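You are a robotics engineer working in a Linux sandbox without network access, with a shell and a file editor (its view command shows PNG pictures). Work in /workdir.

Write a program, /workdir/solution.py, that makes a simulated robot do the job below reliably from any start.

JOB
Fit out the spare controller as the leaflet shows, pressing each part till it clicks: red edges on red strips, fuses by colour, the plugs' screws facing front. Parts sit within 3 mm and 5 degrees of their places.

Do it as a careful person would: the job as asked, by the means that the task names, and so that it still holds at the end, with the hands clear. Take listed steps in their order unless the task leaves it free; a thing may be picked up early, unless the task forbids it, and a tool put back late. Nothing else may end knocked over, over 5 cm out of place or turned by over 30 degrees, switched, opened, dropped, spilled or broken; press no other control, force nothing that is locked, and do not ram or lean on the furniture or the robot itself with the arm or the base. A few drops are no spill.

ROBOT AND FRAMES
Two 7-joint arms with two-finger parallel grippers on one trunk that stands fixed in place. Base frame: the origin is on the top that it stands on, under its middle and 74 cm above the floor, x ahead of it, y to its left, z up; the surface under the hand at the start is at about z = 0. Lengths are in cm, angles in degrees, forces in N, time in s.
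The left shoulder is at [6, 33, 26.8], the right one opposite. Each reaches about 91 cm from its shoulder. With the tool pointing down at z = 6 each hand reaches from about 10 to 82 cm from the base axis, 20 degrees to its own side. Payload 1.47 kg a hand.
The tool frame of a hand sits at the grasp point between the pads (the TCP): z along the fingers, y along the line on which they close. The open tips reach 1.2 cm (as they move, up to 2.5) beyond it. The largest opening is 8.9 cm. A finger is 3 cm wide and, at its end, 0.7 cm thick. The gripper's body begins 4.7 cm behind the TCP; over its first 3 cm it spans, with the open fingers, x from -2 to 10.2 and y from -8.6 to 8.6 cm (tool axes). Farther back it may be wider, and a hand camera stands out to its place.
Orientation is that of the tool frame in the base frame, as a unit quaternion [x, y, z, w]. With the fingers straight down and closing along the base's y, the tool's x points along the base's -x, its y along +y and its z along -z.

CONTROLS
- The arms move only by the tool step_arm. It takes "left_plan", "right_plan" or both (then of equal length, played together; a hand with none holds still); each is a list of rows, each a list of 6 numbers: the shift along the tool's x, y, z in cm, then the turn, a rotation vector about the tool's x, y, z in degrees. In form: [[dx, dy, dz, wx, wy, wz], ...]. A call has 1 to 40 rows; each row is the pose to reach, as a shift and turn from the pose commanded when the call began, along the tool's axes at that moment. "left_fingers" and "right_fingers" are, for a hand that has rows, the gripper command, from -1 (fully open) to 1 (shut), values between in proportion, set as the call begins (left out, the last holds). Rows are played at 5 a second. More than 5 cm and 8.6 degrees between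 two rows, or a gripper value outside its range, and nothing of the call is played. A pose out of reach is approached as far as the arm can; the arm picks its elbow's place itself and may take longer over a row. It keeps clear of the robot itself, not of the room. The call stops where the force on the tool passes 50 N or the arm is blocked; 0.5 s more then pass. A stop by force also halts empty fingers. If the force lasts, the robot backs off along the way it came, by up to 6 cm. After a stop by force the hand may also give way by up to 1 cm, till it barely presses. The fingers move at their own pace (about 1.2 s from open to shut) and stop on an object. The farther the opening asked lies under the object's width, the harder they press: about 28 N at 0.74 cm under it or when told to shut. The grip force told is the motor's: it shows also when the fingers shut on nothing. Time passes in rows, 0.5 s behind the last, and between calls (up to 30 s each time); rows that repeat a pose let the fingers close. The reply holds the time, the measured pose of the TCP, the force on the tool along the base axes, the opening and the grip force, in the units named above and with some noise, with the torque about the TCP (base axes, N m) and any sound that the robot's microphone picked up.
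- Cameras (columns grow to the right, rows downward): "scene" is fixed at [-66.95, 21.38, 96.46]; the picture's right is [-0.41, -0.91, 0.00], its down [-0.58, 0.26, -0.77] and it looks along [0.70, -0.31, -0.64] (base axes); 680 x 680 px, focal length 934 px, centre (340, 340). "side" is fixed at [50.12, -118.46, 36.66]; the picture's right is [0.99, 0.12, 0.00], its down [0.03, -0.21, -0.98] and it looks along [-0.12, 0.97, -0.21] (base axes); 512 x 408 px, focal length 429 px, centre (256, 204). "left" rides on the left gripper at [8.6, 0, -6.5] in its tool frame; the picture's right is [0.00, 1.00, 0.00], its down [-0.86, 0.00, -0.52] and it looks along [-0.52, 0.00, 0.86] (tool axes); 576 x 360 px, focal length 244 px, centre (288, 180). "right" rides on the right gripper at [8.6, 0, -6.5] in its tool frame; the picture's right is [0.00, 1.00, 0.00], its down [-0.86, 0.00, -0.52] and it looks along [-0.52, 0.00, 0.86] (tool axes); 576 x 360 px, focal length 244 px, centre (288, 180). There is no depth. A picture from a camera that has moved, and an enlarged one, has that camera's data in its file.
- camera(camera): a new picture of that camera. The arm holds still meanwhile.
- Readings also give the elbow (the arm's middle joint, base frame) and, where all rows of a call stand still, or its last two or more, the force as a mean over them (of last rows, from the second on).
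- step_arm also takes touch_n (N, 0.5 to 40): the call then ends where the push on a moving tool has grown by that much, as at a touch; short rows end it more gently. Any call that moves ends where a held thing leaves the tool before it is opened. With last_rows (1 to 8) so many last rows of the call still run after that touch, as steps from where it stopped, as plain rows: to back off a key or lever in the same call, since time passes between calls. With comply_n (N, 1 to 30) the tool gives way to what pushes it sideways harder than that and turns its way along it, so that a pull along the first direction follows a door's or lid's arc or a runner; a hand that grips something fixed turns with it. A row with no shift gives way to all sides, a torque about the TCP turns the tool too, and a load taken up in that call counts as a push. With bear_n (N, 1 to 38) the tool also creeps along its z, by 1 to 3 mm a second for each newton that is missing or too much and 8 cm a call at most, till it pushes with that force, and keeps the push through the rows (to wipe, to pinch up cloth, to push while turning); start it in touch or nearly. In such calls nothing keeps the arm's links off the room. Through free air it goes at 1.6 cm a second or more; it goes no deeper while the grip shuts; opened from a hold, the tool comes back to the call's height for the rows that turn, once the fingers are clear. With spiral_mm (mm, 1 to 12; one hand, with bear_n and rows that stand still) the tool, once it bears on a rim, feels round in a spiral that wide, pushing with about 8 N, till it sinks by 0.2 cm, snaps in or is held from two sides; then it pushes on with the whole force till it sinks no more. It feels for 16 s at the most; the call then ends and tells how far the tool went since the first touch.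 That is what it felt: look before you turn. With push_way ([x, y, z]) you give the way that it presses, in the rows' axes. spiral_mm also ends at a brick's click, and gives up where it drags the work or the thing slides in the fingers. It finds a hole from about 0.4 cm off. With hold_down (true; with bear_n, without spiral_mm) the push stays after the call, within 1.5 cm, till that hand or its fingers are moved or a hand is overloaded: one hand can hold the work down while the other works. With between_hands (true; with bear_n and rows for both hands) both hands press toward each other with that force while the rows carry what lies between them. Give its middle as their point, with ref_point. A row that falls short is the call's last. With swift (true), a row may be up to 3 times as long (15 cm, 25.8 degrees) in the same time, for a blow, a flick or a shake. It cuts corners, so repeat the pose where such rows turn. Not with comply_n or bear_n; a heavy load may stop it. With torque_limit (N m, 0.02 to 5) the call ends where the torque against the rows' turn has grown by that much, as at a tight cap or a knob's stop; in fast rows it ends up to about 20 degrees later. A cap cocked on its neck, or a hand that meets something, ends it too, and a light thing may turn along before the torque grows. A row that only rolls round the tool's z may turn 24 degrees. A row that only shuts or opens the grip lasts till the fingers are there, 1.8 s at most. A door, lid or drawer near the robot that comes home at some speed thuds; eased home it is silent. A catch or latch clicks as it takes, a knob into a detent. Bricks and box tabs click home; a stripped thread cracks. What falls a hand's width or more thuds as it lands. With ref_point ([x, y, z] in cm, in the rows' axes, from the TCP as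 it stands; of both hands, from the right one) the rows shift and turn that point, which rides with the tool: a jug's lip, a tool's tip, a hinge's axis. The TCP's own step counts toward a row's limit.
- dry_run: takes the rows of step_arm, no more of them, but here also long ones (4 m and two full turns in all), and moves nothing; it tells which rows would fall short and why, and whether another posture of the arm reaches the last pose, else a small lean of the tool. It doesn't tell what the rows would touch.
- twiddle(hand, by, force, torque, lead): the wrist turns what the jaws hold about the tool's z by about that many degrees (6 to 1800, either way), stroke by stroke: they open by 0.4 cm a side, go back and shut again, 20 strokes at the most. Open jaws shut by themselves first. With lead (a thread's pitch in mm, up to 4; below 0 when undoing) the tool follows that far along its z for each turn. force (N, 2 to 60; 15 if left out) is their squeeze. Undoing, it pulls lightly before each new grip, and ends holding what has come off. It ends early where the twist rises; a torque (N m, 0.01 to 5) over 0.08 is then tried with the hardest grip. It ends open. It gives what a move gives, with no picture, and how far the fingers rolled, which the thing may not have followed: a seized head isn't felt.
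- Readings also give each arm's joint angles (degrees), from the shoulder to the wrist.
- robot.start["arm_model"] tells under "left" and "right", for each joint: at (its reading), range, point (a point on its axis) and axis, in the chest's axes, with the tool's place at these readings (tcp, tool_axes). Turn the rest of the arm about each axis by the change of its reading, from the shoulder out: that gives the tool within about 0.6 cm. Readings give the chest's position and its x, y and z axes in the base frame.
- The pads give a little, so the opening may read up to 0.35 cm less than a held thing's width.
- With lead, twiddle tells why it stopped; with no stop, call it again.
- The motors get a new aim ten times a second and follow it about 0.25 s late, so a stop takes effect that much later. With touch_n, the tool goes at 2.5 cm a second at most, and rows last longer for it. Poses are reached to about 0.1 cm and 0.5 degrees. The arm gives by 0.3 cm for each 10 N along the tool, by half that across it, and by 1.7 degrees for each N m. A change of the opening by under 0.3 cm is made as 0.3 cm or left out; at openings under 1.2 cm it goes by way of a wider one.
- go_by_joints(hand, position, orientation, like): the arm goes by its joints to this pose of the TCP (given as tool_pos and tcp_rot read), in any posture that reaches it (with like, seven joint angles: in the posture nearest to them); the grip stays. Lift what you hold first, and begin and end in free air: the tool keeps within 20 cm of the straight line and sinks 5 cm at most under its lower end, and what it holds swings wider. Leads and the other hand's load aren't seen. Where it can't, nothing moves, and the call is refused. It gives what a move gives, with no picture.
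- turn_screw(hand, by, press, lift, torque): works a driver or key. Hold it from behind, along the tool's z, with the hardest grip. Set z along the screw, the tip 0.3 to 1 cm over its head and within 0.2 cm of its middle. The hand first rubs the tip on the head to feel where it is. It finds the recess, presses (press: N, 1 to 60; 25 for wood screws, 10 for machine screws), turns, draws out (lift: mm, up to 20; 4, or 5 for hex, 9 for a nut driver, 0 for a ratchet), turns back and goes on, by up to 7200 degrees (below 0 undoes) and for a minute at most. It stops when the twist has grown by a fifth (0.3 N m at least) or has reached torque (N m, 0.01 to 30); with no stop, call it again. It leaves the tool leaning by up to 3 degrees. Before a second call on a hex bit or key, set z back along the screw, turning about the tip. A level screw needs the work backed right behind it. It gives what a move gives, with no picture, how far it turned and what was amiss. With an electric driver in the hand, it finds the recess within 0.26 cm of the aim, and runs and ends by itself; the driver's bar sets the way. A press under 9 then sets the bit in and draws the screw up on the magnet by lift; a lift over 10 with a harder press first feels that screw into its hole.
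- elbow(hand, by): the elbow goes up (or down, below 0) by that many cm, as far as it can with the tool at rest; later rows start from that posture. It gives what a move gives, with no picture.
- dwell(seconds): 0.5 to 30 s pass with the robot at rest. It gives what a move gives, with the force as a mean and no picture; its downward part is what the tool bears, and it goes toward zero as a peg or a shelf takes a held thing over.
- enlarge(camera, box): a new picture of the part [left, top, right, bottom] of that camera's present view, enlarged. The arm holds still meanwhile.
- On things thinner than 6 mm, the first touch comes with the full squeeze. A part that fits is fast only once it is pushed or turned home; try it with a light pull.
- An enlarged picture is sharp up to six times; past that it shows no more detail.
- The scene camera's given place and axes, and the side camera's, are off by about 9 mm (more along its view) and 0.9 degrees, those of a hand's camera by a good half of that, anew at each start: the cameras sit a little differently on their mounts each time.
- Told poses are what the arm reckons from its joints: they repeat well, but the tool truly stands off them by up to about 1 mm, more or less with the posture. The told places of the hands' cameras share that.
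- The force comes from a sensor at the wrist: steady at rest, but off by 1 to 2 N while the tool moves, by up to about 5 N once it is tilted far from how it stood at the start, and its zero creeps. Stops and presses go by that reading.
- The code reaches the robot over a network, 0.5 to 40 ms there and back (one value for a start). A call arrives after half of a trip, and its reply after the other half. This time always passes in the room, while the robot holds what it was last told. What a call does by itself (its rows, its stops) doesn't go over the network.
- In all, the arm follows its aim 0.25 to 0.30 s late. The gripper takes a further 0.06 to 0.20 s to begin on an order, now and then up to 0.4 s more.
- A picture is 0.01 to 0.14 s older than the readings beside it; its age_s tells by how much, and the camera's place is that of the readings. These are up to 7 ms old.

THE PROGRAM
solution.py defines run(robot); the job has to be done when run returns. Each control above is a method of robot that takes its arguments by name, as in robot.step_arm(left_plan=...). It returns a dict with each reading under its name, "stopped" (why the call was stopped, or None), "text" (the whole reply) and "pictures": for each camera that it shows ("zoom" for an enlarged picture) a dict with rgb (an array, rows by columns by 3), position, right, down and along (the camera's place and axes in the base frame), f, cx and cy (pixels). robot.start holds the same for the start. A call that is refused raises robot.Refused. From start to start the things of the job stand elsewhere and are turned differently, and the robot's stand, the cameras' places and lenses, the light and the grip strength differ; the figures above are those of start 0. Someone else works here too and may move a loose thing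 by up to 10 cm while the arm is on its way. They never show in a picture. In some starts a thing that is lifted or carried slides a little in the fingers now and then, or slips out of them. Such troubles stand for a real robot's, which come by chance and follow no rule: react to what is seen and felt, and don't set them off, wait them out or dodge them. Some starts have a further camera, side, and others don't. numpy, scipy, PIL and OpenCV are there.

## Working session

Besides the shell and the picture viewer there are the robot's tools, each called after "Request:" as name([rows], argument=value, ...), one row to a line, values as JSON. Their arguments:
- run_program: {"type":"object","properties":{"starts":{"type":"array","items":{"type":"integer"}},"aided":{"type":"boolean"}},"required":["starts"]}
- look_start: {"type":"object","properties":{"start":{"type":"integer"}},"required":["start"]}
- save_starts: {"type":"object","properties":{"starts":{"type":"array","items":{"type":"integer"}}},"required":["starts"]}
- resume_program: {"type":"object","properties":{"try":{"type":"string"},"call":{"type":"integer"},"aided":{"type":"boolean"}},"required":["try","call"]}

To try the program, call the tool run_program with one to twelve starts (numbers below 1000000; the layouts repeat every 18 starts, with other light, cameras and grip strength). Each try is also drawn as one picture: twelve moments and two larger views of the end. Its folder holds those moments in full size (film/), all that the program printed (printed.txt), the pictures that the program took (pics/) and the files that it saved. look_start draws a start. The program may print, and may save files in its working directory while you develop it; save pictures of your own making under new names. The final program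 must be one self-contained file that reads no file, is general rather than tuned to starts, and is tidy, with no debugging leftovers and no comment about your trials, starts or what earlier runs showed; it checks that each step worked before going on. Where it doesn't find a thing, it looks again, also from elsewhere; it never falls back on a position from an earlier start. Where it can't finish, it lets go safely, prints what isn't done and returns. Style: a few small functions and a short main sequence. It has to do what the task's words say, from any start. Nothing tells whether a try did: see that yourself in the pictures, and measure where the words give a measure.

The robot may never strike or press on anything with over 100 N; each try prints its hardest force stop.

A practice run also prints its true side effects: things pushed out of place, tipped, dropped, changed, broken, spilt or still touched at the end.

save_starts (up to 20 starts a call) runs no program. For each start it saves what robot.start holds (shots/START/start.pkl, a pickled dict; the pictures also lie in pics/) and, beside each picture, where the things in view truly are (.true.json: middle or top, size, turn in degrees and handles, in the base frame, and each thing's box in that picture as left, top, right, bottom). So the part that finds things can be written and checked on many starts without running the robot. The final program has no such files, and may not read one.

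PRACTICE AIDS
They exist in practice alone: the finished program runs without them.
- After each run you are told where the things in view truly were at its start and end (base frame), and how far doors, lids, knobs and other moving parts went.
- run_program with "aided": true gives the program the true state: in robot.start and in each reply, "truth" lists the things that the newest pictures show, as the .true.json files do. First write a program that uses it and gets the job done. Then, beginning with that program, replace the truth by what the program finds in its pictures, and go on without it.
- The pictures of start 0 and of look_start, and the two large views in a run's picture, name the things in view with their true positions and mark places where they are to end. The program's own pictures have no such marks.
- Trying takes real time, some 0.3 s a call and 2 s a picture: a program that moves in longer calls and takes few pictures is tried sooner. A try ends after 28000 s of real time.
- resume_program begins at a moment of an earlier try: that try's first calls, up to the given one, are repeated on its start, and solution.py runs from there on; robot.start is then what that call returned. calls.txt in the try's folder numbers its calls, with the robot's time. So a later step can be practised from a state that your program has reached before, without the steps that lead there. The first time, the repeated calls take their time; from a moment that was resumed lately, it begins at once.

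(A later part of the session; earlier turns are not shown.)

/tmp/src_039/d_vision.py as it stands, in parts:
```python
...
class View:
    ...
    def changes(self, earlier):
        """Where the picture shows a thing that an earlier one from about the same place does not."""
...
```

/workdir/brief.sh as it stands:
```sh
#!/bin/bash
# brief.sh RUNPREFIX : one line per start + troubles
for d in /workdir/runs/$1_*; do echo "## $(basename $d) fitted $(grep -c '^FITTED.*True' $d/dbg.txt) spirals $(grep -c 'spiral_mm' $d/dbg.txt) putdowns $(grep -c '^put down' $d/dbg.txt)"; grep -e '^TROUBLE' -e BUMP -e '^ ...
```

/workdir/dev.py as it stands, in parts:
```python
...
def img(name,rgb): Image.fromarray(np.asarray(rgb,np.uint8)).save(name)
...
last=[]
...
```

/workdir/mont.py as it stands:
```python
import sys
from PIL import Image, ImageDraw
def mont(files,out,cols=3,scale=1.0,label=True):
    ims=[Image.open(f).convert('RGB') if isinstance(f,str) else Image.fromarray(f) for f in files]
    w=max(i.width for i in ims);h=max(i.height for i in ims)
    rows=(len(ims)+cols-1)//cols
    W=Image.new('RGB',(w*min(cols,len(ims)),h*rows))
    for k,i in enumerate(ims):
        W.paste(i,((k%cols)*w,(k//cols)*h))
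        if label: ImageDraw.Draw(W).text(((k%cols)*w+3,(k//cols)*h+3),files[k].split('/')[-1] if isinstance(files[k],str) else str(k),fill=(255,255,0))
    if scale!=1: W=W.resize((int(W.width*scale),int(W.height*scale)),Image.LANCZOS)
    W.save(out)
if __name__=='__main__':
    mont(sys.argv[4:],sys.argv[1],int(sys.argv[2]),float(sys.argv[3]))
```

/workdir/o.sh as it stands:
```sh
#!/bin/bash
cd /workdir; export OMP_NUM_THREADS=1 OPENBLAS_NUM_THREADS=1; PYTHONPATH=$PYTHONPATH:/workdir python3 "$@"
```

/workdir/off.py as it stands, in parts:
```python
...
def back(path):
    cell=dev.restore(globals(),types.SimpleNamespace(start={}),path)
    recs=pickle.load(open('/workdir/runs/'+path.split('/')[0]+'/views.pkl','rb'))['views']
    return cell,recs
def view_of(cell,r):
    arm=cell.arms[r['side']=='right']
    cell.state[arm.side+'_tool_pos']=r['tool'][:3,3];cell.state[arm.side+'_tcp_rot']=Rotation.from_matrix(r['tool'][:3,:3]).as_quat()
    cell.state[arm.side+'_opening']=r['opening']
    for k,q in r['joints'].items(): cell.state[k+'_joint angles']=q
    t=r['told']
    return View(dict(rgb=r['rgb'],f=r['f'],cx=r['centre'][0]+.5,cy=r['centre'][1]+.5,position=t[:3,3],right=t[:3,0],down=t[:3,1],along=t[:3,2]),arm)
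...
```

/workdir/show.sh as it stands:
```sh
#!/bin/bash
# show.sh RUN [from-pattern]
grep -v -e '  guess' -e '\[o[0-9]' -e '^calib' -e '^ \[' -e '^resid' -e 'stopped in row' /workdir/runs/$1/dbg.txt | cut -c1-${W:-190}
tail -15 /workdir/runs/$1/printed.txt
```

```bash
cd /workdir && ./brief.sh 040; W=170 ./show.sh 040_start38 | awk '/===== stepper driver 3/,/===== stepper driver 5/' | head -150
```

```text
## 040_start37 fitted 14 spirals 2 putdowns 0
   BUMP {'bear_n': 33, 'push_way': [-0.0, -0.0, 1.0], 'comply_n': 1} [('left_tool_pos', [24.42, -13.68, 6.96]), ('left_wrist_force', [-0.7, 1.5, 2.4]), ('left_joint angle
TROUBLE red fuse the red fuse is no longer where it was t=983
## 040_start38 fitted 14 spirals 4 putdowns 2
TROUBLE stepper driver 2 the stepper driver 2 is no longer where it was t=273
   BUMP {'bear_n': 28, 'push_way': [0.0, 0.0, 1.0], 'comply_n': 1} [('left_tool_pos', [37.49, -16.16, 16.01]), ('left_wrist_force', [0.5, 0.4, 0.0]), ('left_joint angles'
   ~ go_by_joints #390 t=685.7 ['stopped (right hand): the held thing left the tool; the commanded pose is now the measured one']
TROUBLE stepper driver 4 the stepper driver 4 slipped out of the fingers t=686
TROUBLE stepper driver 4 the stepper driver 4 is no longer where it was t=734
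   ~ go_by_joints #913 t=1717.3 ['heard: thud', 'stopped (left hand): the held thing left the tool; the commanded pose is now the measured one']
TROUBLE 4-pole plug the 4-pole plug slipped out of the fingers t=1717
## 040_start40 fitted 14 spirals 4 putdowns 4
TROUBLE stepper driver 5 the stepper driver 5 is no longer where it was t=944
   BUMP {'bear_n': 28, 'push_way': [-0.0, 0.0, 1.0], 'comply_n': 1} [('left_tool_pos', [25.7, -12.18, 15.52]), ('left_wrist_force', [0.6, -0.4, -0.2]), ('left_joint angle
   ~ step_arm #728 t=1312.8 ['stopped in row 6 (right hand): the held thing left the tool; the commanded pose is now the measured ']
TROUBLE relay the relay slipped out of the fingers t=1313
   ~ step_arm #833 t=1469.9 ['stopped in row 6 (right hand): the held thing left the tool; the commanded pose is now the measured ']
TROUBLE red fuse the red fuse slipped out of the fingers t=1470
   ~ go_by_joints #861 t=1510.9 ['heard: thud', 'stopped (right hand): the held thing left the tool; the commanded pose is now the measured one']
TROUBLE red fuse the red fuse slipped out of the fingers t=1511
## 040_start41 fitted 14 spirals 1 putdowns 1
TROUBLE stepper driver 4 the stepper driver 4 is no longer where it was t=495
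## 040_start42 fitted 14 spirals 2 putdowns 4
TROUBLE stepper driver 1 the fingers missed the stepper driver 1 t=168
   ~ step_arm #139 t=226.7 ['stopped in row 3 (left hand): the held thing left the tool; the commanded pose is now the measured o']
TROUBLE stepper driver 1 the stepper driver 1 is caught t=228
TROUBLE stepper driver 3 the stepper driver 3 is caught t=556
TROUBLE stepper driver 3 the fingers missed the stepper driver 3 t=609
FLIP right [  1.5   1.6  15.1 137.1  -0.2  41.1  58.6] [ 53.933  -0.298   0.003 139.859  -0.056  40.253  80.67 ] [ 20.8  -0.5  33.1 140.    0.8  40.2  80. ]
FLIP right [ 20.8  -0.5  33.1 140.    0.8  40.2  80. ] [ 53.933  -0.298   0.003 139.859  -0.056  40.253  80.67 ] [ 20.8  -0.5  33.  140.    0.8  40.2  80. ]
FLIP right [ 20.8  -0.5  33.  140.    0.8  40.2  80. ] [ 53.933  -0.298   0.003 139.859  -0.056  40.253  80.67 ] [ 20.8  -0.5  33.  140.    0.8  40.2  80. ]
FLIP right [ 21.1  -0.3  32.8 139.8   0.7  40.3  50. ] [ 53.964  -0.283  -0.006 139.84    0.099  40.261  50.575] [ 21.1  -0.3  32.8 139.8   0.7  40.3  50.1]
FLIP right [ 21.1  -0.3  32.8 139.8   0.7  40.3  50.1] [ 53.964  -0.283  -0.006 139.84    0.099  40.261  50.575] [ 21.1  -0.3  32.8 139.8   0.7  40.3  50.1]
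FLIP right [ 21.4  -0.4  32.6 139.9   0.3  40.1  20.6] [ 53.997  -0.278  -0.013 139.82    0.229  40.33   20.501] [ 21.4  -0.4  32.6 139.9   0.3  40.1  20.8]
FLIP right [ 21.4  -0.4  32.6 139.9   0.3  40.1  20.8] [ 53.997  -0.278  -0.013 139.82    0.229  40.33   20.501] [ 21.4  -0.4  32.6 139.9   0.3  40.1  20.8]
## 040_start43 fitted 14 spirals 1 putdowns 5
TROUBLE stepper driver 1 the fingers missed the stepper driver 1 t=176
   ~ step_arm #277 t=433.9 ['stopped in row 6 (right hand): the held thing left the tool; the commanded pose is now the measured ']
TROUBLE stepper driver 2 the stepper driver 2 slipped out of the fingers t=434
TROUBLE stepper driver 3 the stepper driver 3 isn't where it should be in the fingers t=834
TROUBLE 6-pole plug the hand finds no way to the seat of the 6-pole plug t=2023
## 040_start44 fitted 14 spirals 5 putdowns 5
TROUBLE processor board the processor board didn't click t=821
TROUBLE processor board the processor board doesn't go into its socket t=951
TROUBLE processor board the processor board didn't click t=1072
   ~ go_by_joints #813 t=1367.6 ['heard: thud', 'stopped (left hand): the held thing left the tool; the commanded pose is now the measured one']
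TROUBLE red fuse the right arm met something on its way t=1368
   ~ step_arm #814 t=1367.9 ['stopped in row 1 (left hand): the held thing left the tool; the commanded pose is now the measured o']
TROUBLE red fuse the red fuse slipped out of the fingers t=1376
TROUBLE yellow fuse the other hand missed the yellow fuse t=1592
## 040_start45 fitted 14 spirals 0 putdowns 2
TROUBLE stepper driver 3 the stepper driver 3 is no longer where it was t=409
===== stepper driver 3 t=372.4 cpu 116
inspect right [25.8  4.   1. ] stepper driver 3 quality 0.79 t=389 False
ways ['2.0 l low 1.4', '2.5 r low 1.4', '3.5 r low 1.4', '3.6 l low 1.4']
hover left [ 0.01 -0.03  0.03 -0.17  0.01 -0.09] share 0.92 tilt 15
grasp 2.04 2.03 27.9 [0.1 0.7 0.2]
track [[0.04, 0.08, -0.02, -0.82, 0.22, -0.2], [-0.0, 0.0, -0.0, 0.0, -0.0, -0.0], [0.02, -0.03, 0.0, -0.02, 0.01, 0.01]] [0.696 0.747]
facing stepper driver 3 2 False 1.460
take 1.33 1.3 [-0.8 -0.2  0. ] [-0.6  1.5  0.9] [0. 0. 0. 0. 0. 0.]
track [[0.05, 0.04, 0.05, -0.41, 4.25, -0.1], [0.0, 0.0, 0.0, -0.0, 0.0, -0.0]] [0.753]
facing stepper driver 3 1 False 0.115
watch True hidden 0.26 own 0.22 bearing 30
track [[0.06, -0.01, -0.1, 1.68, -2.22, 0.74], [-0.01, 0.01, 0.02, -0.05, 0.01, 0.02], [-0.0, 0.04, -0.0, -0.1, 0.05, -0.02]] [0.687 0.793 0.724 0.787]
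facing stepper driver 3 2 True 0.529
track [[0.03, -0.01, -0.0, 0.64, 0.15, -0.03], [-0.01, 0.01, -0.0, -0.08, 0.01, -0.03], [0.0, 0.04, 0.0, -0.08, 0.06, -0.03]] [0.711 0.765 0.699 0.775]
facing stepper driver 3 2 True 0.477
lined [-0.03  0.02  0.82 -0.12  0.17 -0.26] rim 0.58 seat [0.   0.8  1.47]
  bear 5 {} [-0.04  0.88  2.06] [0.8 0.  3.7] t=472
  bear 15 {} [-0.05  0.84  1.99] [-1.  -1.5 15.2] t=474
  bear 11 {'spiral_mm': 2} [-0.33  0.72  1.9 ] [0.4 0.6 0.2] t=488
  bear 15 {} [-0.3   0.79  1.81] [-0.6  0.2 15. ] t=490
  bear 20 {} [-0.29  0.8   1.79] [-0.2 -1.1 21.6] t=492
  bear 24 {} [-0.29  0.8   1.76] [-1.   0.  23.5] t=494
  bear 2 {} [-0.29  0.78  1.78] [2.8 2.2 0.1] t=496
track [[0.17, -0.02, -0.22, -3.36, -7.93, -0.11], [-0.0, -0.0, 0.01, -0.04, -0.02, -0.0], [-0.0, 0.04, 0.0, -0.09, 0.05, -0.04]] [0.64  0.801 0.78  0.784]
seated [-0.02  0.03  0.4   3.42 -7.9  -0.12] proud 0.56 False
  bear 15 {} [-0.14  0.88  6.54] [ 0.3 -1.3 14.5] t=512
  bear 22 {} [0.06 0.85 6.45] [-0.9 -0.5 21.1] t=514
   BUMP {'bear_n': 28, 'push_way': [0.0, 0.0, 1.0], 'comply_n': 1} [('left_tool_pos', [37.49, -16.16, 16.01]), ('left_wrist_force', [0.5, 0.4, 0.0]), ('left_joint angles'
  bear 28 {} [0.08 0.75 6.19] [-0.9 -0.7  1.7] t=515
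  bear 28 {} [0.08 0.78 6.16] [-2.  -3.3 31.2] t=517
  bear 2 {} [0.08 0.18 6.19] [0.  0.3 0.7] t=519
track [[-0.0, 0.01, 0.0, -0.38, 0.65, 0.28], [0.01, 0.01, -0.02, -0.06, 0.01, 0.02], [0.0, 0.04, -0.0, -0.08, 0.05, -0.04]] [0.695 0.8   0.782 0.782]
seated [-0.01  0.02 -0.    0.38  0.65 -0.29] proud 0.02 True
FITTED stepper driver 3 True t=522
===== stepper driver 4 t=522.4 cpu 153
inspect left [25.9 26.5  1. ] stepper driver 4 quality 0.90 t=548 False
ways ['4.4 r low 1.4', '4.7 r low 1.4', '7.0 l low 1.4', '7.7 l low 1.4']
ways ['2.0 r loose 1.4', '2.2 r loose 1.4', '2.3 r loose 1.4', '2.3 r loose 1.4']
ways ['3.9 r loose 1.4', '4.0 r loose 1.4', '4.1 r loose 1.4', '4.1 r loose 1.4']
hover right [ 0.01 -0.03 -0.04  0.35 -0.37  0.19] share 0.87 tilt 39
table at 0.00905264901478997
grasp 2.0 2.0300000000000002 27.8 [-0.4  0.7 -0.1]
put down [27.  3.  0.] 0 49
inspect right [27.6  3.   1. ] stepper driver 4 quality 0.86 t=650 False
ways ['1.9 r low 1.4', '2.1 l low 1.4', '3.4 r low 1.4', '3.7 l low 1.4']
hover right [ 0.   -0.01 -0.   -0.24 -0.01  0.  ] share 0.84 tilt 15
grasp 2.04 2.03 28.1 [0.  0.5 0.1]
   ~ go_by_joints #390 t=685.7 ['stopped (right hand): the held thing left the tool; the commanded pose is now the measured one']
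TROUBLE stepper driver 4 the stepper driver 4 slipped out of the fingers t=686
strays [[27.3, -14.0, 2.2], [32.8, -13.7, 2.2], [28.8, -9.7, 2.2]] [  0.8 117.8   1.7   0.4   1.    0.7   0.3   0.5   0.8   4.5   4.2   1.8]
stray [ 26.4 -13.3   2.7  -3.    1.4 -45.4] quality 0.41
ways ['1.4 l top 1.4', '2.1 l top 1.4', '2.3 r top 1.4', '2.8 r top 1.4']
hover left [ 0.08  0.04 -0.01  0.53  0.35  1.58] share 0.32 tilt 3
TROUBLE stepper driver 4 the stepper driver 4 is no longer where it was t=734
strays [[27.3, -14.7, 2.2], [32.6, -13.6, 2.2]] [ 1.  88.2  0.5  1.4  0.4  0.6  0.6]
stray [ 26.4 -13.2   2.2  -0.4  -0.7 -45.6] quality 0.51
ways ['2.1 l top 1.4', '2.2 r top 1.4', '2.4 l top 1.4', '2.7 r top 1.4']
hover left [ 0.39 -0.01 -0.01  0.15 -0.59  0.01] share 0.54 tilt 1
grasp 1.27 1.3 18.4 [1.1 0.4 0.1]
   ~ step_arm #423 t=786.1 ['heard: pop']
track [[0.34, -0.05, 0.14, -2.54, 0.91, -0.13], [0.0, -0.0, 0.0, -0.0, 0.0, -0.0]] [0.587]
facing stepper driver 4 1 False 0.416
watch True hidden 0.31 own 0.23 bearing -125
track [[-0.27, 0.06, 0.29, -1.41, 1.0, -0.46], [0.0, -0.02, -0.02, 0.07, -0.03, -0.04], [-0.01, -0.0, 0.02, 0.16, 0.02, -0.05]] [0.672 0.774 0.39  0.779]
facing stepper driver 4 2 True 0.696
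track [[-0.23, 0.01, 0.35, -0.18, 4.38, -0.33], [0.01, -0.01, -0.0, 0.08, -0.02, -0.04], [-0.01, -0.01, 0.02, 0.16, 0.03, -0.05]] [0.826 0.775 0.695 0.784]
facing stepper driver 4 2 True 0.800
lined [-0.04 -0.05  0.8  -0.22  0.3   0.07] rim 0.58 seat [2.8  0.8  1.47]
  bear 5 {} [2.77 0.8  2.13] [-1.3  1.   4.1] t=808
  bear 15 {} [2.95 0.69 1.93] [-1.5  2.  14.4] t=810
   ~ step_arm #440 t=826.8 ['the left tool went since the first touch: [-0.04, 0.0, -0.23]']
  bear 11 {'spiral_mm': 2} [2.93 0.71 1.7 ] [ 3.2 -4.2  4.8] t=827
  bear 15 {} [2.94 0.65 1.64] [-0.2 -0.2 15.4] t=829
  bear 20 {} [2.96 0.59 1.47] [-0.4  0.1 19.3] t=831
  bear 24 {} [2.99 0.69 1.11] [ 0.4  1.1 22.4] t=833
  bear 2 {} [3.   0.69 1.12] [ 1.3 -2.   3.1] t=835
track [[0.1, 0.07, -0.04, 4.76, -5.55, 0.01], [0.02, 0.01, 0.0, 0.07, -0.0, -0.03], [-0.01, -0.01, 0.02, 0.15, 0.01, -0.07]] [0.862 0.809 0.788 0.8  ]
seated [-0.01  0.03  0.21  4.72  5.57 -0.27] proud 0.36 False
  bear 15 {} [3.07 0.57 6.39] [ 0.1 -0.4 14.3] t=851
   ~ step_arm #457 t=852.7 ['heard: snap']
  bear 22 {} [2.83 0.76 6.17] [ 0.4  1.6 20. ] t=853
  bear 22 {} [2.82 0.77 6.16] [-0.6  1.1 23.3] t=855
  bear 2 {} [2.49 0.9  6.19] [ 0.8 -0.9  3.1] t=857
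track [[0.01, 0.0, -0.01, -0.51, -0.06, 0.24], [0.03, -0.02, -0.02, 0.09, 0.05, -0.04], [-0.01, -0.01, 0.02, 0.16, 0.02, -0.05]] [0.829 0.849 0.827 0.801]
seated [ 0.01 -0.02  0.01 -0.51  0.06 -0.23] proud 0.02 True
FITTED stepper driver 4 True t=860
===== stepper driver 5 t=859.8 cpu 342
```

```bash
cd /workdir && cat > t1.py <<'E'
from off import *
cell,recs=back('040_start38/ck00')
ims=[];last=None
for k,r in enumerate(recs):
    if r['tag']=='ref': last=r
    if r['tag']=='again':
        for p,f in zip(cell.parts,r['fitted']): p.fitted=f
        e=view_of(cell,last);v=view_of(cell,r);ch=v.changes(e)
        im=v.rgb.copy();im[~ch]//=3
        print(k,r['part'],last['side'],last['joints'],r['joints'])
        ims.append(np.hstack([e.rgb,v.rgb,im]))
dev.img('v/t1.png',np.vstack(ims))
E
./o.sh t1.py
```

```text
63 stepper driver 2 left {'left': array([  52.4,   13. ,    1.2,  113.6,   30. ,   60.5, -112.7]), 'right': array([-15. , -48. ,   0.1, 127.9,  -0.1, 100. ,  89.8])} {'left': array([  51.6,   13. ,    2.1,  113.6,   29.7,   60.4, -112.7]), 'right': array([-14.8, -48. ,  -0.2, 127.9,   0. , 100.1,  89.9])}
82 stepper driver 4 left {'left': array([ 76.9,   6.7,   2.6, 123. , -34.4,  50.6, 102. ]), 'right': array([-14.2, -48.1,  -0.5, 128. ,  -0.3, 100. , -89.6])} {'left': array([ 68.5,   6.9,  11.4, 122.8, -35.7,  51.2, 102.8]), 'right': array([ 16. , -47.9,  -0.4, 127.9,  -0.5, 100.1, -70.3])}
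86 stepper driver 4 left {'left': array([ 76.9,   6.7,   2.6, 123. , -34.4,  50.6, 102. ]), 'right': array([-14.2, -48.1,  -0.5, 128. ,  -0.3, 100. , -89.6])} {'left': array([ 78.9,   6.6,   0.7, 123.1, -34.2,  50.5, 101.9]), 'right': array([ 16. , -47.9,  -0.4, 127.9,  -0.5, 100.1, -70.3])}
135 4-pole plug left {'left': array([ 68.2,  -2.2,   5.4, 136.8, -35.8,  30.8,  72.7]), 'right': array([-14.8, -48. ,   0. , 128. ,  -0.2, 100.1,   7.6])} {'left': array([ 54.1,  -2.5,  19.3, 137.2, -34.9,  30. ,  71.9]), 'right': array([-15. , -48. ,   0.1, 128.1,  -0.1, 100. ,  34.8])}
151 4-pole plug left {'left': array([ 68.2,  -2.2,   5.4, 136.8, -35.8,  30.8,  72.7]), 'right': array([-14.8, -48. ,   0. , 128. ,  -0.2, 100.1,   7.6])} {'left': array([ 63.8,  -2.1,  10. , 136.6, -35.7,  31.3,  72.8]), 'right': array([ 14.6, -48. ,   0.2, 128. ,   0. , 100. ,  -0.4])}
```

View /workdir/v/t1.png

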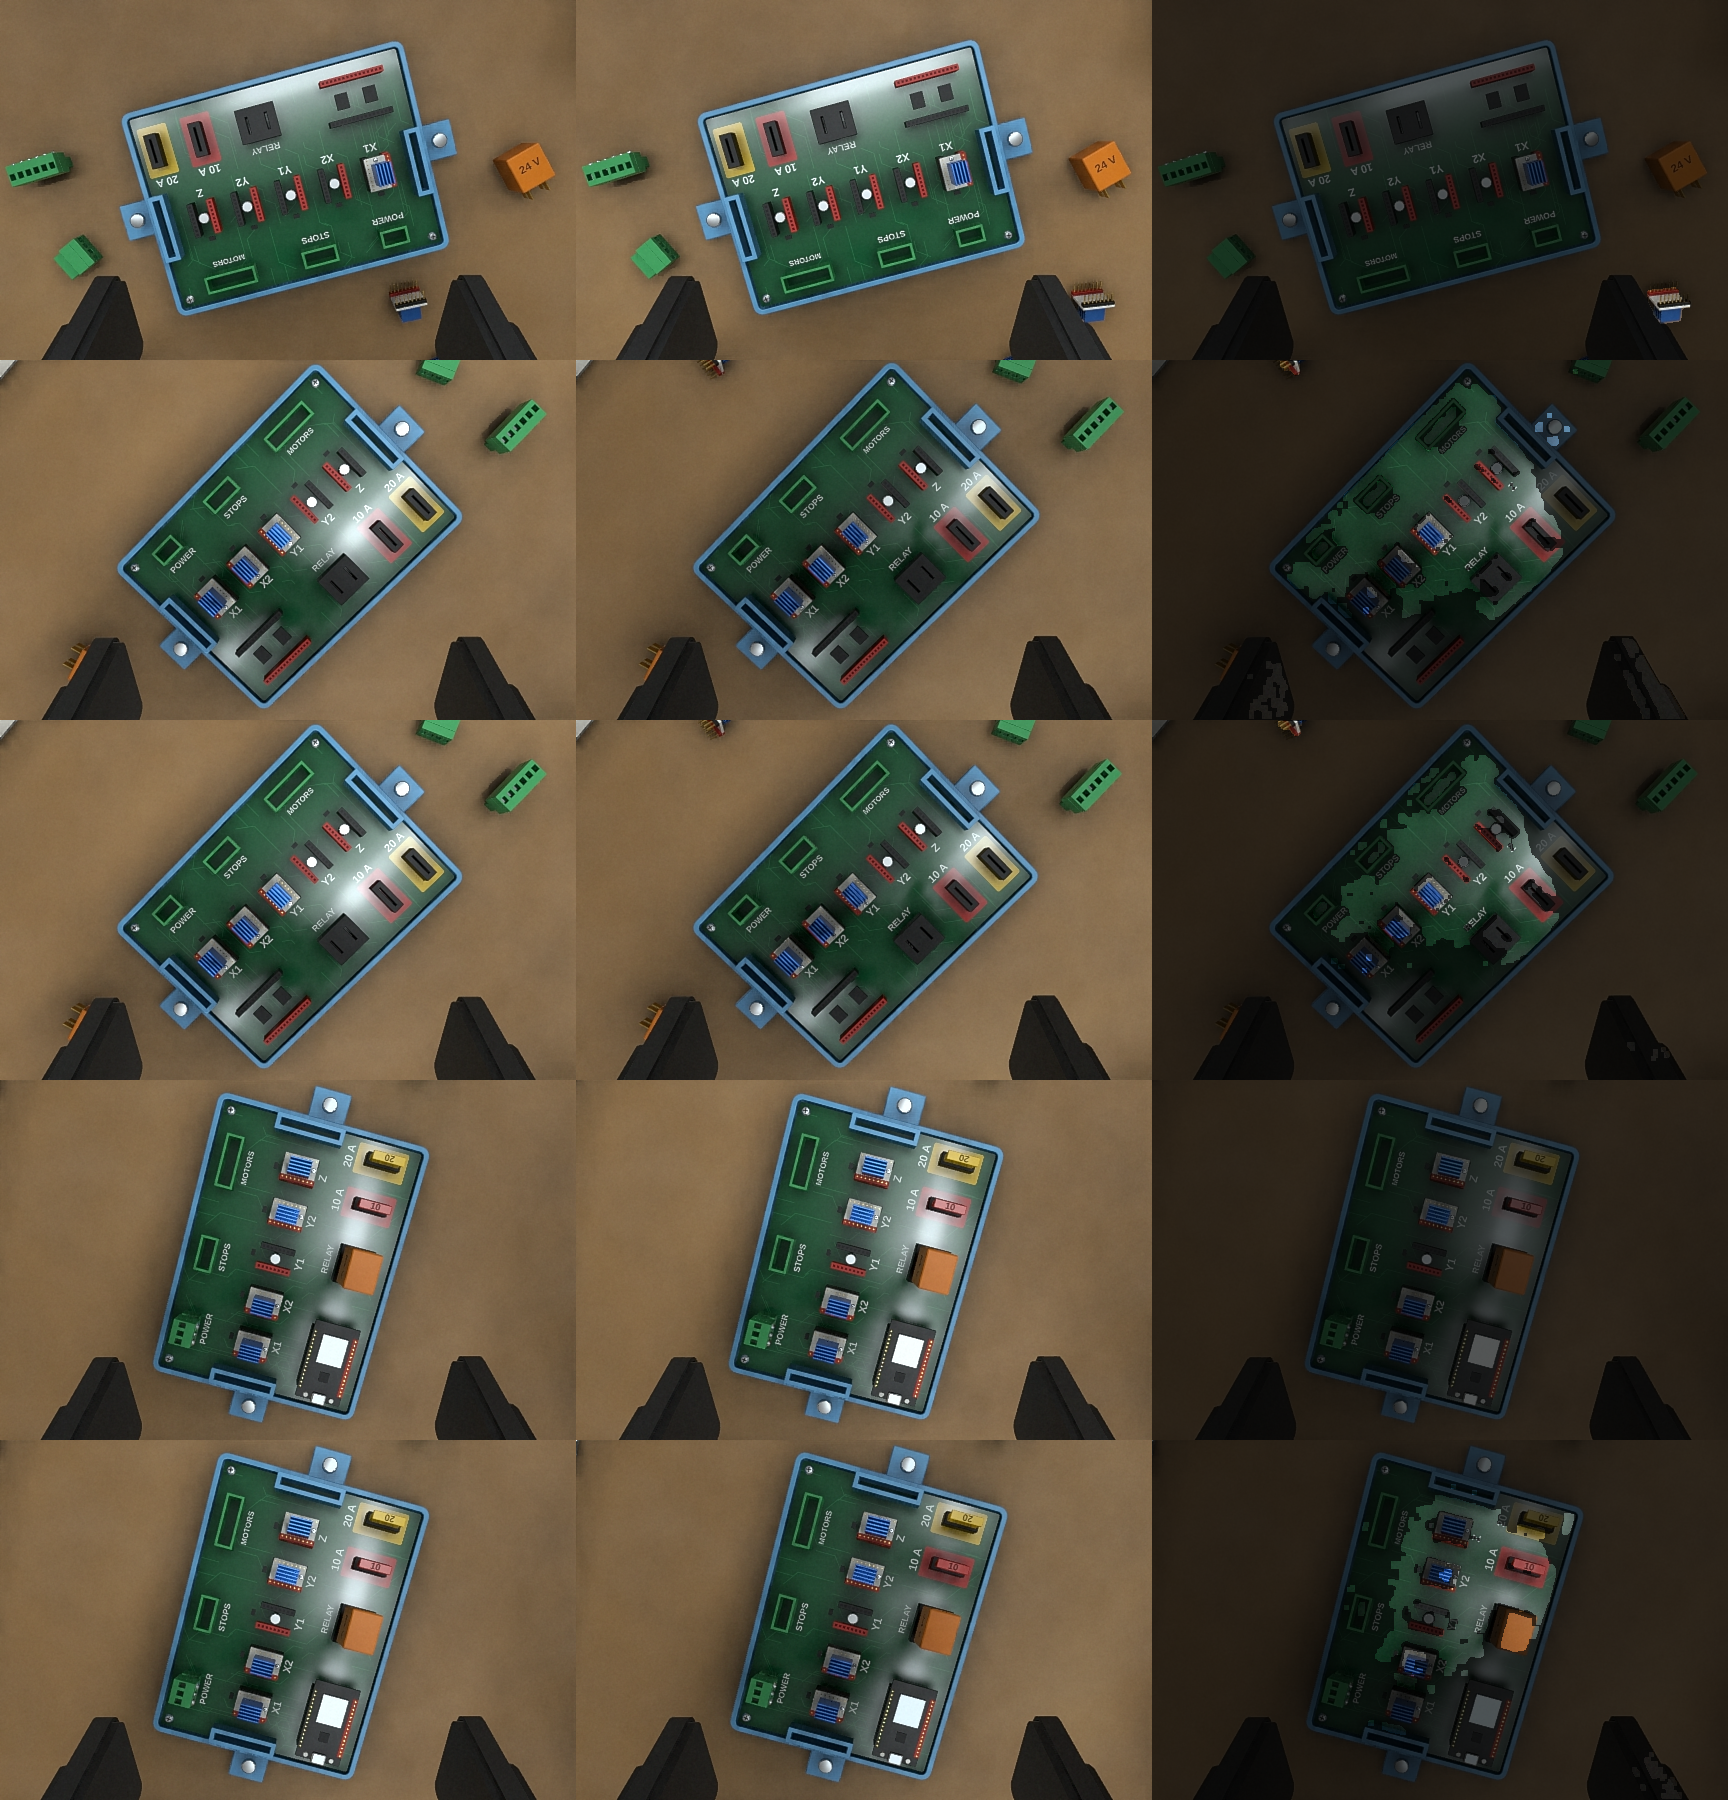

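```bash
cd /workdir && grep -e '^strays' -e '^stray ' -e '^TROUBLE' runs/040_*/dbg.txt | cut -c10-200
```

```text
start37/dbg.txt:TROUBLE red fuse the red fuse is no longer where it was t=983
start37/dbg.txt:strays [] []
start38/dbg.txt:TROUBLE stepper driver 2 the stepper driver 2 is no longer where it was t=273
start38/dbg.txt:strays [] [4.2]
start38/dbg.txt:TROUBLE stepper driver 4 the stepper driver 4 slipped out of the fingers t=686
start38/dbg.txt:strays [[27.3, -14.0, 2.2], [32.8, -13.7, 2.2], [28.8, -9.7, 2.2]] [  0.8 117.8   1.7   0.4   1.    0.7   0.3   0.5   0.8   4.5   4.2   1.8]
start38/dbg.txt:stray [ 26.4 -13.3   2.7  -3.    1.4 -45.4] quality 0.41
start38/dbg.txt:TROUBLE stepper driver 4 the stepper driver 4 is no longer where it was t=734
start38/dbg.txt:strays [[27.3, -14.7, 2.2], [32.6, -13.6, 2.2]] [ 1.  88.2  0.5  1.4  0.4  0.6  0.6]
start38/dbg.txt:stray [ 26.4 -13.2   2.2  -0.4  -0.7 -45.6] quality 0.51
start38/dbg.txt:TROUBLE 4-pole plug the 4-pole plug slipped out of the fingers t=1717
start38/dbg.txt:strays [] []
start38/dbg.txt:strays [[27.2, -16.4, 2.2], [22.8, -17.6, 2.2], [24.5, -11.1, 2.2], [23.7, -10.1, 2.2], [27.2, -23.3, 2.2], [21.4, -7.9, 2.2]] [61.8  0.8  0.5  0.3  3.9  1.5  1.1  0.8  1.2  1
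start38/dbg.txt:stray [ 28.3 -16.7   1.6  66.6 -31.5 -19.2] quality 0.18
start38/dbg.txt:stray [ 23.7 -17.8   5.8  51.  138.6 -37.8] quality 0.11
start40/dbg.txt:TROUBLE stepper driver 5 the stepper driver 5 is no longer where it was t=944
start40/dbg.txt:strays [] [0.4]
start40/dbg.txt:strays [] []
start40/dbg.txt:TROUBLE relay the relay slipped out of the fingers t=1313
start40/dbg.txt:strays [] []
start40/dbg.txt:TROUBLE red fuse the red fuse slipped out of the fingers t=1470
start40/dbg.txt:strays [] []
start40/dbg.txt:TROUBLE red fuse the red fuse slipped out of the fingers t=1511
start40/dbg.txt:strays [] []
start41/dbg.txt:TROUBLE stepper driver 4 the stepper driver 4 is no longer where it was t=495
start41/dbg.txt:strays [] []
start42/dbg.txt:TROUBLE stepper driver 1 the fingers missed the stepper driver 1 t=168
start42/dbg.txt:strays [[19.0, -14.2, 2.2]] [3.1]
start42/dbg.txt:stray [ 19.6 -13.2   1.3  35.5 -99.8  27.1] quality 0.69
start42/dbg.txt:TROUBLE stepper driver 1 the stepper driver 1 is caught t=228
start42/dbg.txt:strays [[19.0, -14.2, 2.2]] [3.5]
start42/dbg.txt:stray [ 19.7 -13.4   1.7  37.3 -99.2  28.7] quality 0.25
start42/dbg.txt:TROUBLE stepper driver 3 the stepper driver 3 is caught t=556
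start42/dbg.txt:strays [[18.4, -13.7, 2.2]] [2.9 0.3]
start42/dbg.txt:stray [ 18.3 -12.3   1.1  61.  -91.1  46.9] quality 0.71
start42/dbg.txt:TROUBLE stepper driver 3 the fingers missed the stepper driver 3 t=609
start42/dbg.txt:strays [] [1.4]
start43/dbg.txt:TROUBLE stepper driver 1 the fingers missed the stepper driver 1 t=176
start43/dbg.txt:strays [] []
start43/dbg.txt:strays [] []
start43/dbg.txt:TROUBLE stepper driver 2 the stepper driver 2 slipped out of the fingers t=434
start43/dbg.txt:strays [[15.6, -10.2, 2.2], [15.1, 4.5, 2.2], [15.0, 2.2, 2.2]] [1.8 1.7 0.3 6. ]
start43/dbg.txt:stray [  16.   -10.3    2.8  119.3 -114.7   47.7] quality 0.12
start43/dbg.txt:stray [  15.3    3.6    2.9 -138.8   20.7   27.8] quality 0.08
start43/dbg.txt:strays [[15.7, -10.8, 2.2], [15.1, 2.3, 2.2], [15.2, 4.4, 2.2]] [0.8 0.9 2.5 0.6]
start43/dbg.txt:stray [ 16.3 -10.3   2.4  98.2 -99.4  30. ] quality 0.06
start43/dbg.txt:stray [ 15.4   2.8   3.4 173.1 -37.1 -16.2] quality 0.00
start43/dbg.txt:TROUBLE stepper driver 3 the stepper driver 3 isn't where it should be in the fingers t=834
start43/dbg.txt:strays [] []
start43/dbg.txt:TROUBLE 6-pole plug the hand finds no way to the seat of the 6-pole plug t=2023
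start43/dbg.txt:strays [[16.0, -10.9, 2.2]] [1.]
start43/dbg.txt:stray [ 16.3  -9.7   2.9 141.6 100.4  11.8] quality 0.00
start44/dbg.txt:TROUBLE processor board the processor board didn't click t=821
start44/dbg.txt:TROUBLE processor board the processor board doesn't go into its socket t=951
start44/dbg.txt:strays [] [0.5]
start44/dbg.txt:TROUBLE processor board the processor board didn't click t=1072
start44/dbg.txt:TROUBLE red fuse the right arm met something on its way t=1368
start44/dbg.txt:TROUBLE red fuse the red fuse slipped out of the fingers t=1376
start44/dbg.txt:strays [[32.6, -5.2, 2.2]] [5.1]
start44/dbg.txt:stray [31.5 -4.9  1.7 14.4 86.3 10.5] quality 0.85
start44/dbg.txt:strays [] []
start44/dbg.txt:TROUBLE yellow fuse the other hand missed the yellow fuse t=1592
start44/dbg.txt:strays [] []
start45/dbg.txt:TROUBLE stepper driver 3 the stepper driver 3 is no longer where it was t=409
start45/dbg.txt:strays [] [3.2 0.4]
```

```bash
cd /workdir && W=170 ./show.sh 040_start44 | awk '/===== processor/,/===== relay/' | grep -v '^facing' | head -120
```

```text
===== processor board t=701.7 cpu 192
inspect left [ 14.5 -24.1   1. ] fan quality 0.78 t=722 False
inspect left [38.2  4.8  1. ] processor board quality 0.82 t=741 False
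ways ['0.6 l top 1.4', '1.6 r top 1.4', '2.0 r top 1.4', '2.1 r top 1.4']
hover left [-0.03  0.04 -0.   -0.03  0.03 -0.03] share 0.77 tilt 1
grasp 5.08 5.05 27.5 [ 0.1  0.7 -0.3]
track [[-0.01, 0.09, 0.0, 0.0, 1.17, 0.1], [-0.0, 0.0, 0.0, 0.0, 0.0, 0.0]] [0.682]
watch True hidden 0.13 own 0.00 bearing 150
track [[-0.04, 0.07, -0.03, -0.33, -0.67, -0.6], [0.02, -0.06, 0.01, -0.08, -0.05, -0.01], [-0.06, 0.03, -0.02, -0.01, 0.02, 0.0]] [0.475 0.813 0.556 0.792]
track [[0.02, -0.0, 0.01, -0.21, -0.17, -0.01], [0.03, -0.05, 0.01, -0.04, -0.04, -0.01], [-0.06, 0.03, -0.01, -0.01, 0.03, -0.01]] [0.515 0.806 0.558 0.807]
lined [ 0.09  0.06  0.76 -0.07  0.03  0.05] rim 0.59 seat [-5.4  -4.    1.46]
  bear 5 {} [-5.28 -3.99  2.05] [-1.1  2.   5.7] t=796
  bear 15 {} [-5.27 -4.    2.03] [ 0.   3.3 15.7] t=798
   ~ step_arm #499 t=814.8 ['the left tool went since the first touch: [0.11, 0.0, -0.09]']
  bear 11 {'spiral_mm': 2} [-5.37 -3.98  1.91] [-8.   4.7  9.2] t=815
  bear 15 {} [-5.36 -3.97  1.9 ] [ 0.   1.5 13.5] t=817
  bear 2 {} [-5.37 -3.98  1.94] [ 2.1 -0.8  1.4] t=819
track [[-0.02, 0.12, -0.51, 21.07, 0.28, -0.89], [0.03, -0.02, -0.01, 0.04, -0.02, -0.03], [-0.08, 0.03, -0.01, 0.01, 0.03, -0.06]] [0.68  0.841 0.732 0.788]
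seated [-0.1  -0.02  0.72 -0.28 21.08  0.51] proud 1.58 False
FITTED processor board False t=821
TROUBLE processor board the processor board didn't click t=821
ways ['0.7 l top 1.4', '2.3 l top 1.4', '2.9 r top 1.4', '3.3 l top 1.4']
hover left [ 0.02  0.04  0.01 -0.1  -0.09  0.15] share 0.72 tilt 21
grasp 5.08 5.05 27.4 [ 0.   0.9 -0.3]
track [[-0.02, 0.0, 0.01, -0.31, 0.75, 0.27], [-0.0, 0.0, 0.0, -0.0, 0.0, 0.0]] [0.689]
watch True hidden 0.12 own 0.00 bearing 150
track [[-0.01, 0.07, -0.0, -0.15, -0.69, 0.07], [0.04, -0.05, 0.02, -0.05, -0.04, -0.02], [-0.04, 0.01, 0.01, 0.01, 0.03, -0.0]] [0.498 0.819 0.57  0.772]
track [[0.01, 0.02, -0.01, -0.4, 0.1, -0.63], [0.03, -0.04, 0.03, -0.05, -0.04, -0.02], [-0.03, 0.02, 0.0, -0.0, 0.04, -0.01]] [0.503 0.817 0.577 0.809]
lined [ 0.07 -0.01  0.75 -0.08  0.05  0.03] rim 0.59 seat [-5.4  -4.    1.46]
  bear 5 {} [-5.34 -4.    2.01] [-1.   1.7  5.5] t=864
  bear 15 {} [-5.34 -4.    1.97] [ 0.2  2.6 14.9] t=866
   ~ step_arm #537 t=883.3 ['the left tool went since the first touch: [0.0, 0.0, -0.02]']
  bear 11 {'spiral_mm': 2} [-5.34 -4.02  1.96] [-1.1  2.   8.8] t=883
  bear 15 {} [-5.35 -4.03  1.93] [-0.9  0.5 14.3] t=885
track [[-0.0, 0.04, -0.0, -0.51, 0.09, -0.82], [0.06, -0.05, 0.01, -0.05, -0.03, -0.02], [-0.04, 0.02, 0.01, 0.0, 0.02, 0.02]] [0.467 0.823 0.531 0.795]
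track [[-0.01, 0.01, -0.0, -0.02, -0.15, 0.25], [0.03, -0.06, 0.01, -0.05, -0.04, -0.03], [-0.02, 0.03, -0.0, 0.0, 0.02, -0.0]] [0.46  0.823 0.539 0.8  ]
lined [ 0.07  0.01  0.78 -0.03 -0.24 -0.09] rim 0.59 seat [-5.4  -4.    1.46]
  bear 5 {} [-5.27 -4.02  2.06] [-1.1  1.7  4.9] t=904
  bear 15 {} [-5.26 -4.02  1.98] [ 0.1  3.  15. ] t=906
  bear 11 {'spiral_mm': 3} [-5.29 -4.02  2.  ] [-0.7  1.5  1.7] t=912
  bear 15 {} [-5.28 -4.02  1.94] [-0.2  2.4 15.2] t=914
track [[-0.02, -0.05, 0.01, 0.26, 0.01, 0.23], [0.03, -0.05, 0.0, -0.04, -0.04, -0.03], [-0.03, 0.02, 0.0, 0.01, 0.04, -0.0]] [0.502 0.802 0.568 0.803]
track [[0.03, 0.02, -0.02, -0.2, 0.28, -0.08], [0.01, -0.07, 0.02, -0.05, -0.03, -0.02], [-0.04, 0.02, 0.0, 0.01, 0.03, 0.0]] [0.568 0.8   0.58  0.803]
lined [-0.03 -0.01  0.73 -0.07  0.16  0.33] rim 0.59 seat [-5.4  -4.    1.46]
  bear 5 {} [-5.41 -4.    2.04] [-0.9  1.7  5.8] t=929
  bear 15 {} [-5.37 -4.02  1.94] [-0.8  1.5 13.8] t=931
   ~ step_arm #566 t=948.0 ['the left tool went since the first touch: [-0.03, -0.07, 0.04]']
  bear 11 {'spiral_mm': 4} [-5.32 -3.99  1.99] [11.7 10.1  7.6] t=948
  bear 15 {} [-5.32 -4.    1.95] [ 1.3  1.6 13.5] t=950
TROUBLE processor board the processor board doesn't go into its socket t=951
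put down [21.  6.  0.] 0 48
strays [] [0.5]
inspect left [ 14.4 -24.2   1. ] fan quality 0.64 t=984 False
inspect right [21.2  6.1  1. ] processor board quality 0.85 t=1010 False
ways ['2.5 r top 1.4', '3.1 l top 1.4', '3.3 l top 1.4', '3.4 r top 1.4']
hover right [ 0.03 -0.03 -0.01 -0.05  0.07  0.05] share 0.77 tilt 0
grasp 5.08 5.05 27.7 [-0.5  1.3  0.1]
track [[-0.06, 0.09, -0.04, 0.18, 0.08, -0.07], [-0.0, 0.0, -0.0, 0.0, 0.0, -0.0]] [0.82]
watch True hidden 0.10 own 0.00 bearing -150
track [[0.02, -0.03, 0.02, -0.49, -0.29, -0.76], [-0.0, 0.07, 0.03, -0.09, -0.01, 0.02], [-0.01, -0.06, -0.03, -0.02, -0.07, 0.04]] [0.6   0.877 0.612 0.752]
track [[-0.01, -0.01, 0.01, -0.2, -0.04, -0.19], [0.01, 0.06, 0.03, -0.09, -0.02, 0.02], [-0.01, -0.05, -0.03, -0.02, -0.07, 0.04]] [0.583 0.839 0.584 0.76 ]
lined [-0.07  0.    0.78 -0.19 -0.09 -0.05] rim 0.59 seat [-5.4  -4.    1.46]
  bear 5 {} [-5.48 -4.06  2.  ] [-0.4  1.4  4. ] t=1066
  bear 15 {} [-5.49 -4.03  1.86] [-2.1  0.9 15. ] t=1068
  bear 2 {} [-5.37 -4.04  1.94] [1.8 1.4 2.6] t=1069
track [[-0.01, 0.15, -0.51, 20.49, -0.21, -0.43], [-0.02, 0.09, 0.02, -0.03, 0.02, 0.01], [-0.01, -0.05, -0.03, -0.02, -0.08, 0.02]] [0.736 0.849 0.512 0.798]
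seated [-0.08 -0.02  0.71 -0.07 20.49  0.47] proud 1.56 False
FITTED processor board False t=1072
TROUBLE processor board the processor board didn't click t=1072
ways ['2.4 l top 1.4', '2.5 l top 1.4', '3.2 r top 1.4', '3.5 l top 1.4']
hover left [ 0.    0.01  0.01 -0.17  0.08 -0.04] share 0.73 tilt 21
grasp 5.12 5.05 27.8 [ 0.   1.3 -0.6]
track [[-0.02, 0.03, -0.05, -0.51, 0.56, 0.55], [-0.0, 0.0, -0.0, -0.0, 0.0, 0.0]] [0.694]
watch True hidden 0.11 own 0.00 bearing 150
track [[-0.01, 0.07, 0.01, -0.06, -0.49, -0.35], [0.02, -0.06, 0.02, -0.05, -0.05, -0.02], [-0.06, 0.0, 0.01, 0.0, 0.04, -0.01]] [0.491 0.818 0.567 0.82 ]
track [[0.0, 0.01, -0.01, -0.31, -0.12, -0.32], [0.03, -0.05, 0.01, -0.06, -0.07, 0.01], [-0.06, 0.0, 0.01, -0.0, 0.03, -0.0]] [0.498 0.804 0.558 0.823]
lined [ 0.1  -0.04  0.8   0.02  0.1   0.05] rim 0.59 seat [-5.4  -4.    1.46]
  bear 5 {} [-5.26 -4.    2.04] [-0.6 -0.1  4.4] t=1122
  bear 15 {} [-5.27 -4.    2.  ] [ 0.2  3.1 15.1] t=1124
   ~ step_arm #667 t=1141.2 ['the left tool went since the first touch: [-0.04, 0.11, -0.14]']
  bear 11 {'spiral_mm': 2} [-5.43 -4.    1.88] [ 4.1 -1.3  4.9] t=1141
  bear 15 {} [-5.39 -4.    1.77] [ 0.3  2.4 15.2] t=1143
  bear 2 {} [-5.4  -4.    1.77] [ 1.7 -2.1 -0.3] t=1145
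track [[-0.01, -0.01, -0.17, 0.34, 0.69, -0.36], [0.04, -0.05, 0.01, 0.03, -0.04, -0.02], [-0.07, 0.01, 0.01, 0.02, 0.04, -0.03]] [0.763 0.839 0.732 0.816]
seated [-0.02 -0.01  0.35  0.69  0.34  0.36] proud 0.38 False
  bear 15 {} [-5.58 -4.05  5.28] [-1.2  2.4 14.9] t=1159
  bear 22 {} [-5.61 -4.06  5.24] [-0.3  1.2 21. ] t=1161
  bear 28 {} [-5.7  -4.07  5.11] [ 0.1  1.5 27.5] t=1163
   ~ step_arm #682 t=1165.0 ['heard: snap']
  bear 33 {} [-5.85 -4.06  4.81] [ 0.4  3.3 33.3] t=1165
  bear 33 {} [-5.88 -4.05  4.8 ] [-0.4  1.9 34.6] t=1167
  bear 2 {} [-6.52 -4.36  4.78] [ 1.2 -0.2  1.9] t=1169
track [[0.01, 0.02, -0.01, 0.02, 0.2, -0.1], [0.04, -0.05, -0.02, 0.04, -0.03, -0.01], [-0.07, 0.0, 0.01, 0.02, -0.01, -0.05]] [0.603 0.798 0.731 0.839]
seated [0.02 0.01 0.01 0.19 0.02 0.11] proud 0.01 True
FITTED processor board True t=1172
===== relay t=1171.9 cpu 329
```

```bash
cd /workdir && awk '/===== processor/,/===== relay/' runs/040_start44/dbg.txt | grep -e '\[o[0-9]' -e seated -e lined | head -40; cat mont.py
```

```text
   [o028]
   [o029]
   [o030]
lined [ 0.09  0.06  0.76 -0.07  0.03  0.05] rim 0.59 seat [-5.4  -4.    1.46]
   [o031]
seated [-0.1  -0.02  0.72 -0.28 21.08  0.51] proud 1.58 False
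   [o032]
   [o033]
   [o034]
lined [ 0.07 -0.01  0.75 -0.08  0.05  0.03] rim 0.59 seat [-5.4  -4.    1.46]
   [o035]
   [o036]
lined [ 0.07  0.01  0.78 -0.03 -0.24 -0.09] rim 0.59 seat [-5.4  -4.    1.46]
   [o037]
   [o038]
lined [-0.03 -0.01  0.73 -0.07  0.16  0.33] rim 0.59 seat [-5.4  -4.    1.46]
   [o039]
   [o040]
   [o041]
lined [-0.07  0.    0.78 -0.19 -0.09 -0.05] rim 0.59 seat [-5.4  -4.    1.46]
   [o042]
seated [-0.08 -0.02  0.71 -0.07 20.49  0.47] proud 1.56 False
   [o043]
   [o044]
   [o045]
lined [ 0.1  -0.04  0.8   0.02  0.1   0.05] rim 0.59 seat [-5.4  -4.    1.46]
   [o046]
seated [-0.02 -0.01  0.35  0.69  0.34  0.36] proud 0.38 False
   [o047]
seated [0.02 0.01 0.01 0.19 0.02 0.11] proud 0.01 True
import sys
from PIL import Image, ImageDraw
def mont(files,out,cols=3,scale=1.0,label=True):
    ims=[Image.open(f).convert('RGB') if isinstance(f,str) else Image.fromarray(f) for f in files]
    w=max(i.width for i in ims);h=max(i.height for i in ims)
    rows=(len(ims)+cols-1)//cols
    W=Image.new('RGB',(w*min(cols,len(ims)),h*rows))
    for k,i in enumerate(ims):
        W.paste(i,((k%cols)*w,(k//cols)*h))
        if label: ImageDraw.Draw(W).text(((k%cols)*w+3,(k//cols)*h+3),files[k].split('/')[-1] if isinstance(files[k],str) else str(k),fill=(255,255,0))
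    if scale!=1: W=W.resize((int(W.width*scale),int(W.height*scale)),Image.LANCZOS)
    W.save(out)
if __name__=='__main__':
    mont(sys.argv[4:],sys.argv[1],int(sys.argv[2]),float(sys.argv[3]))
```

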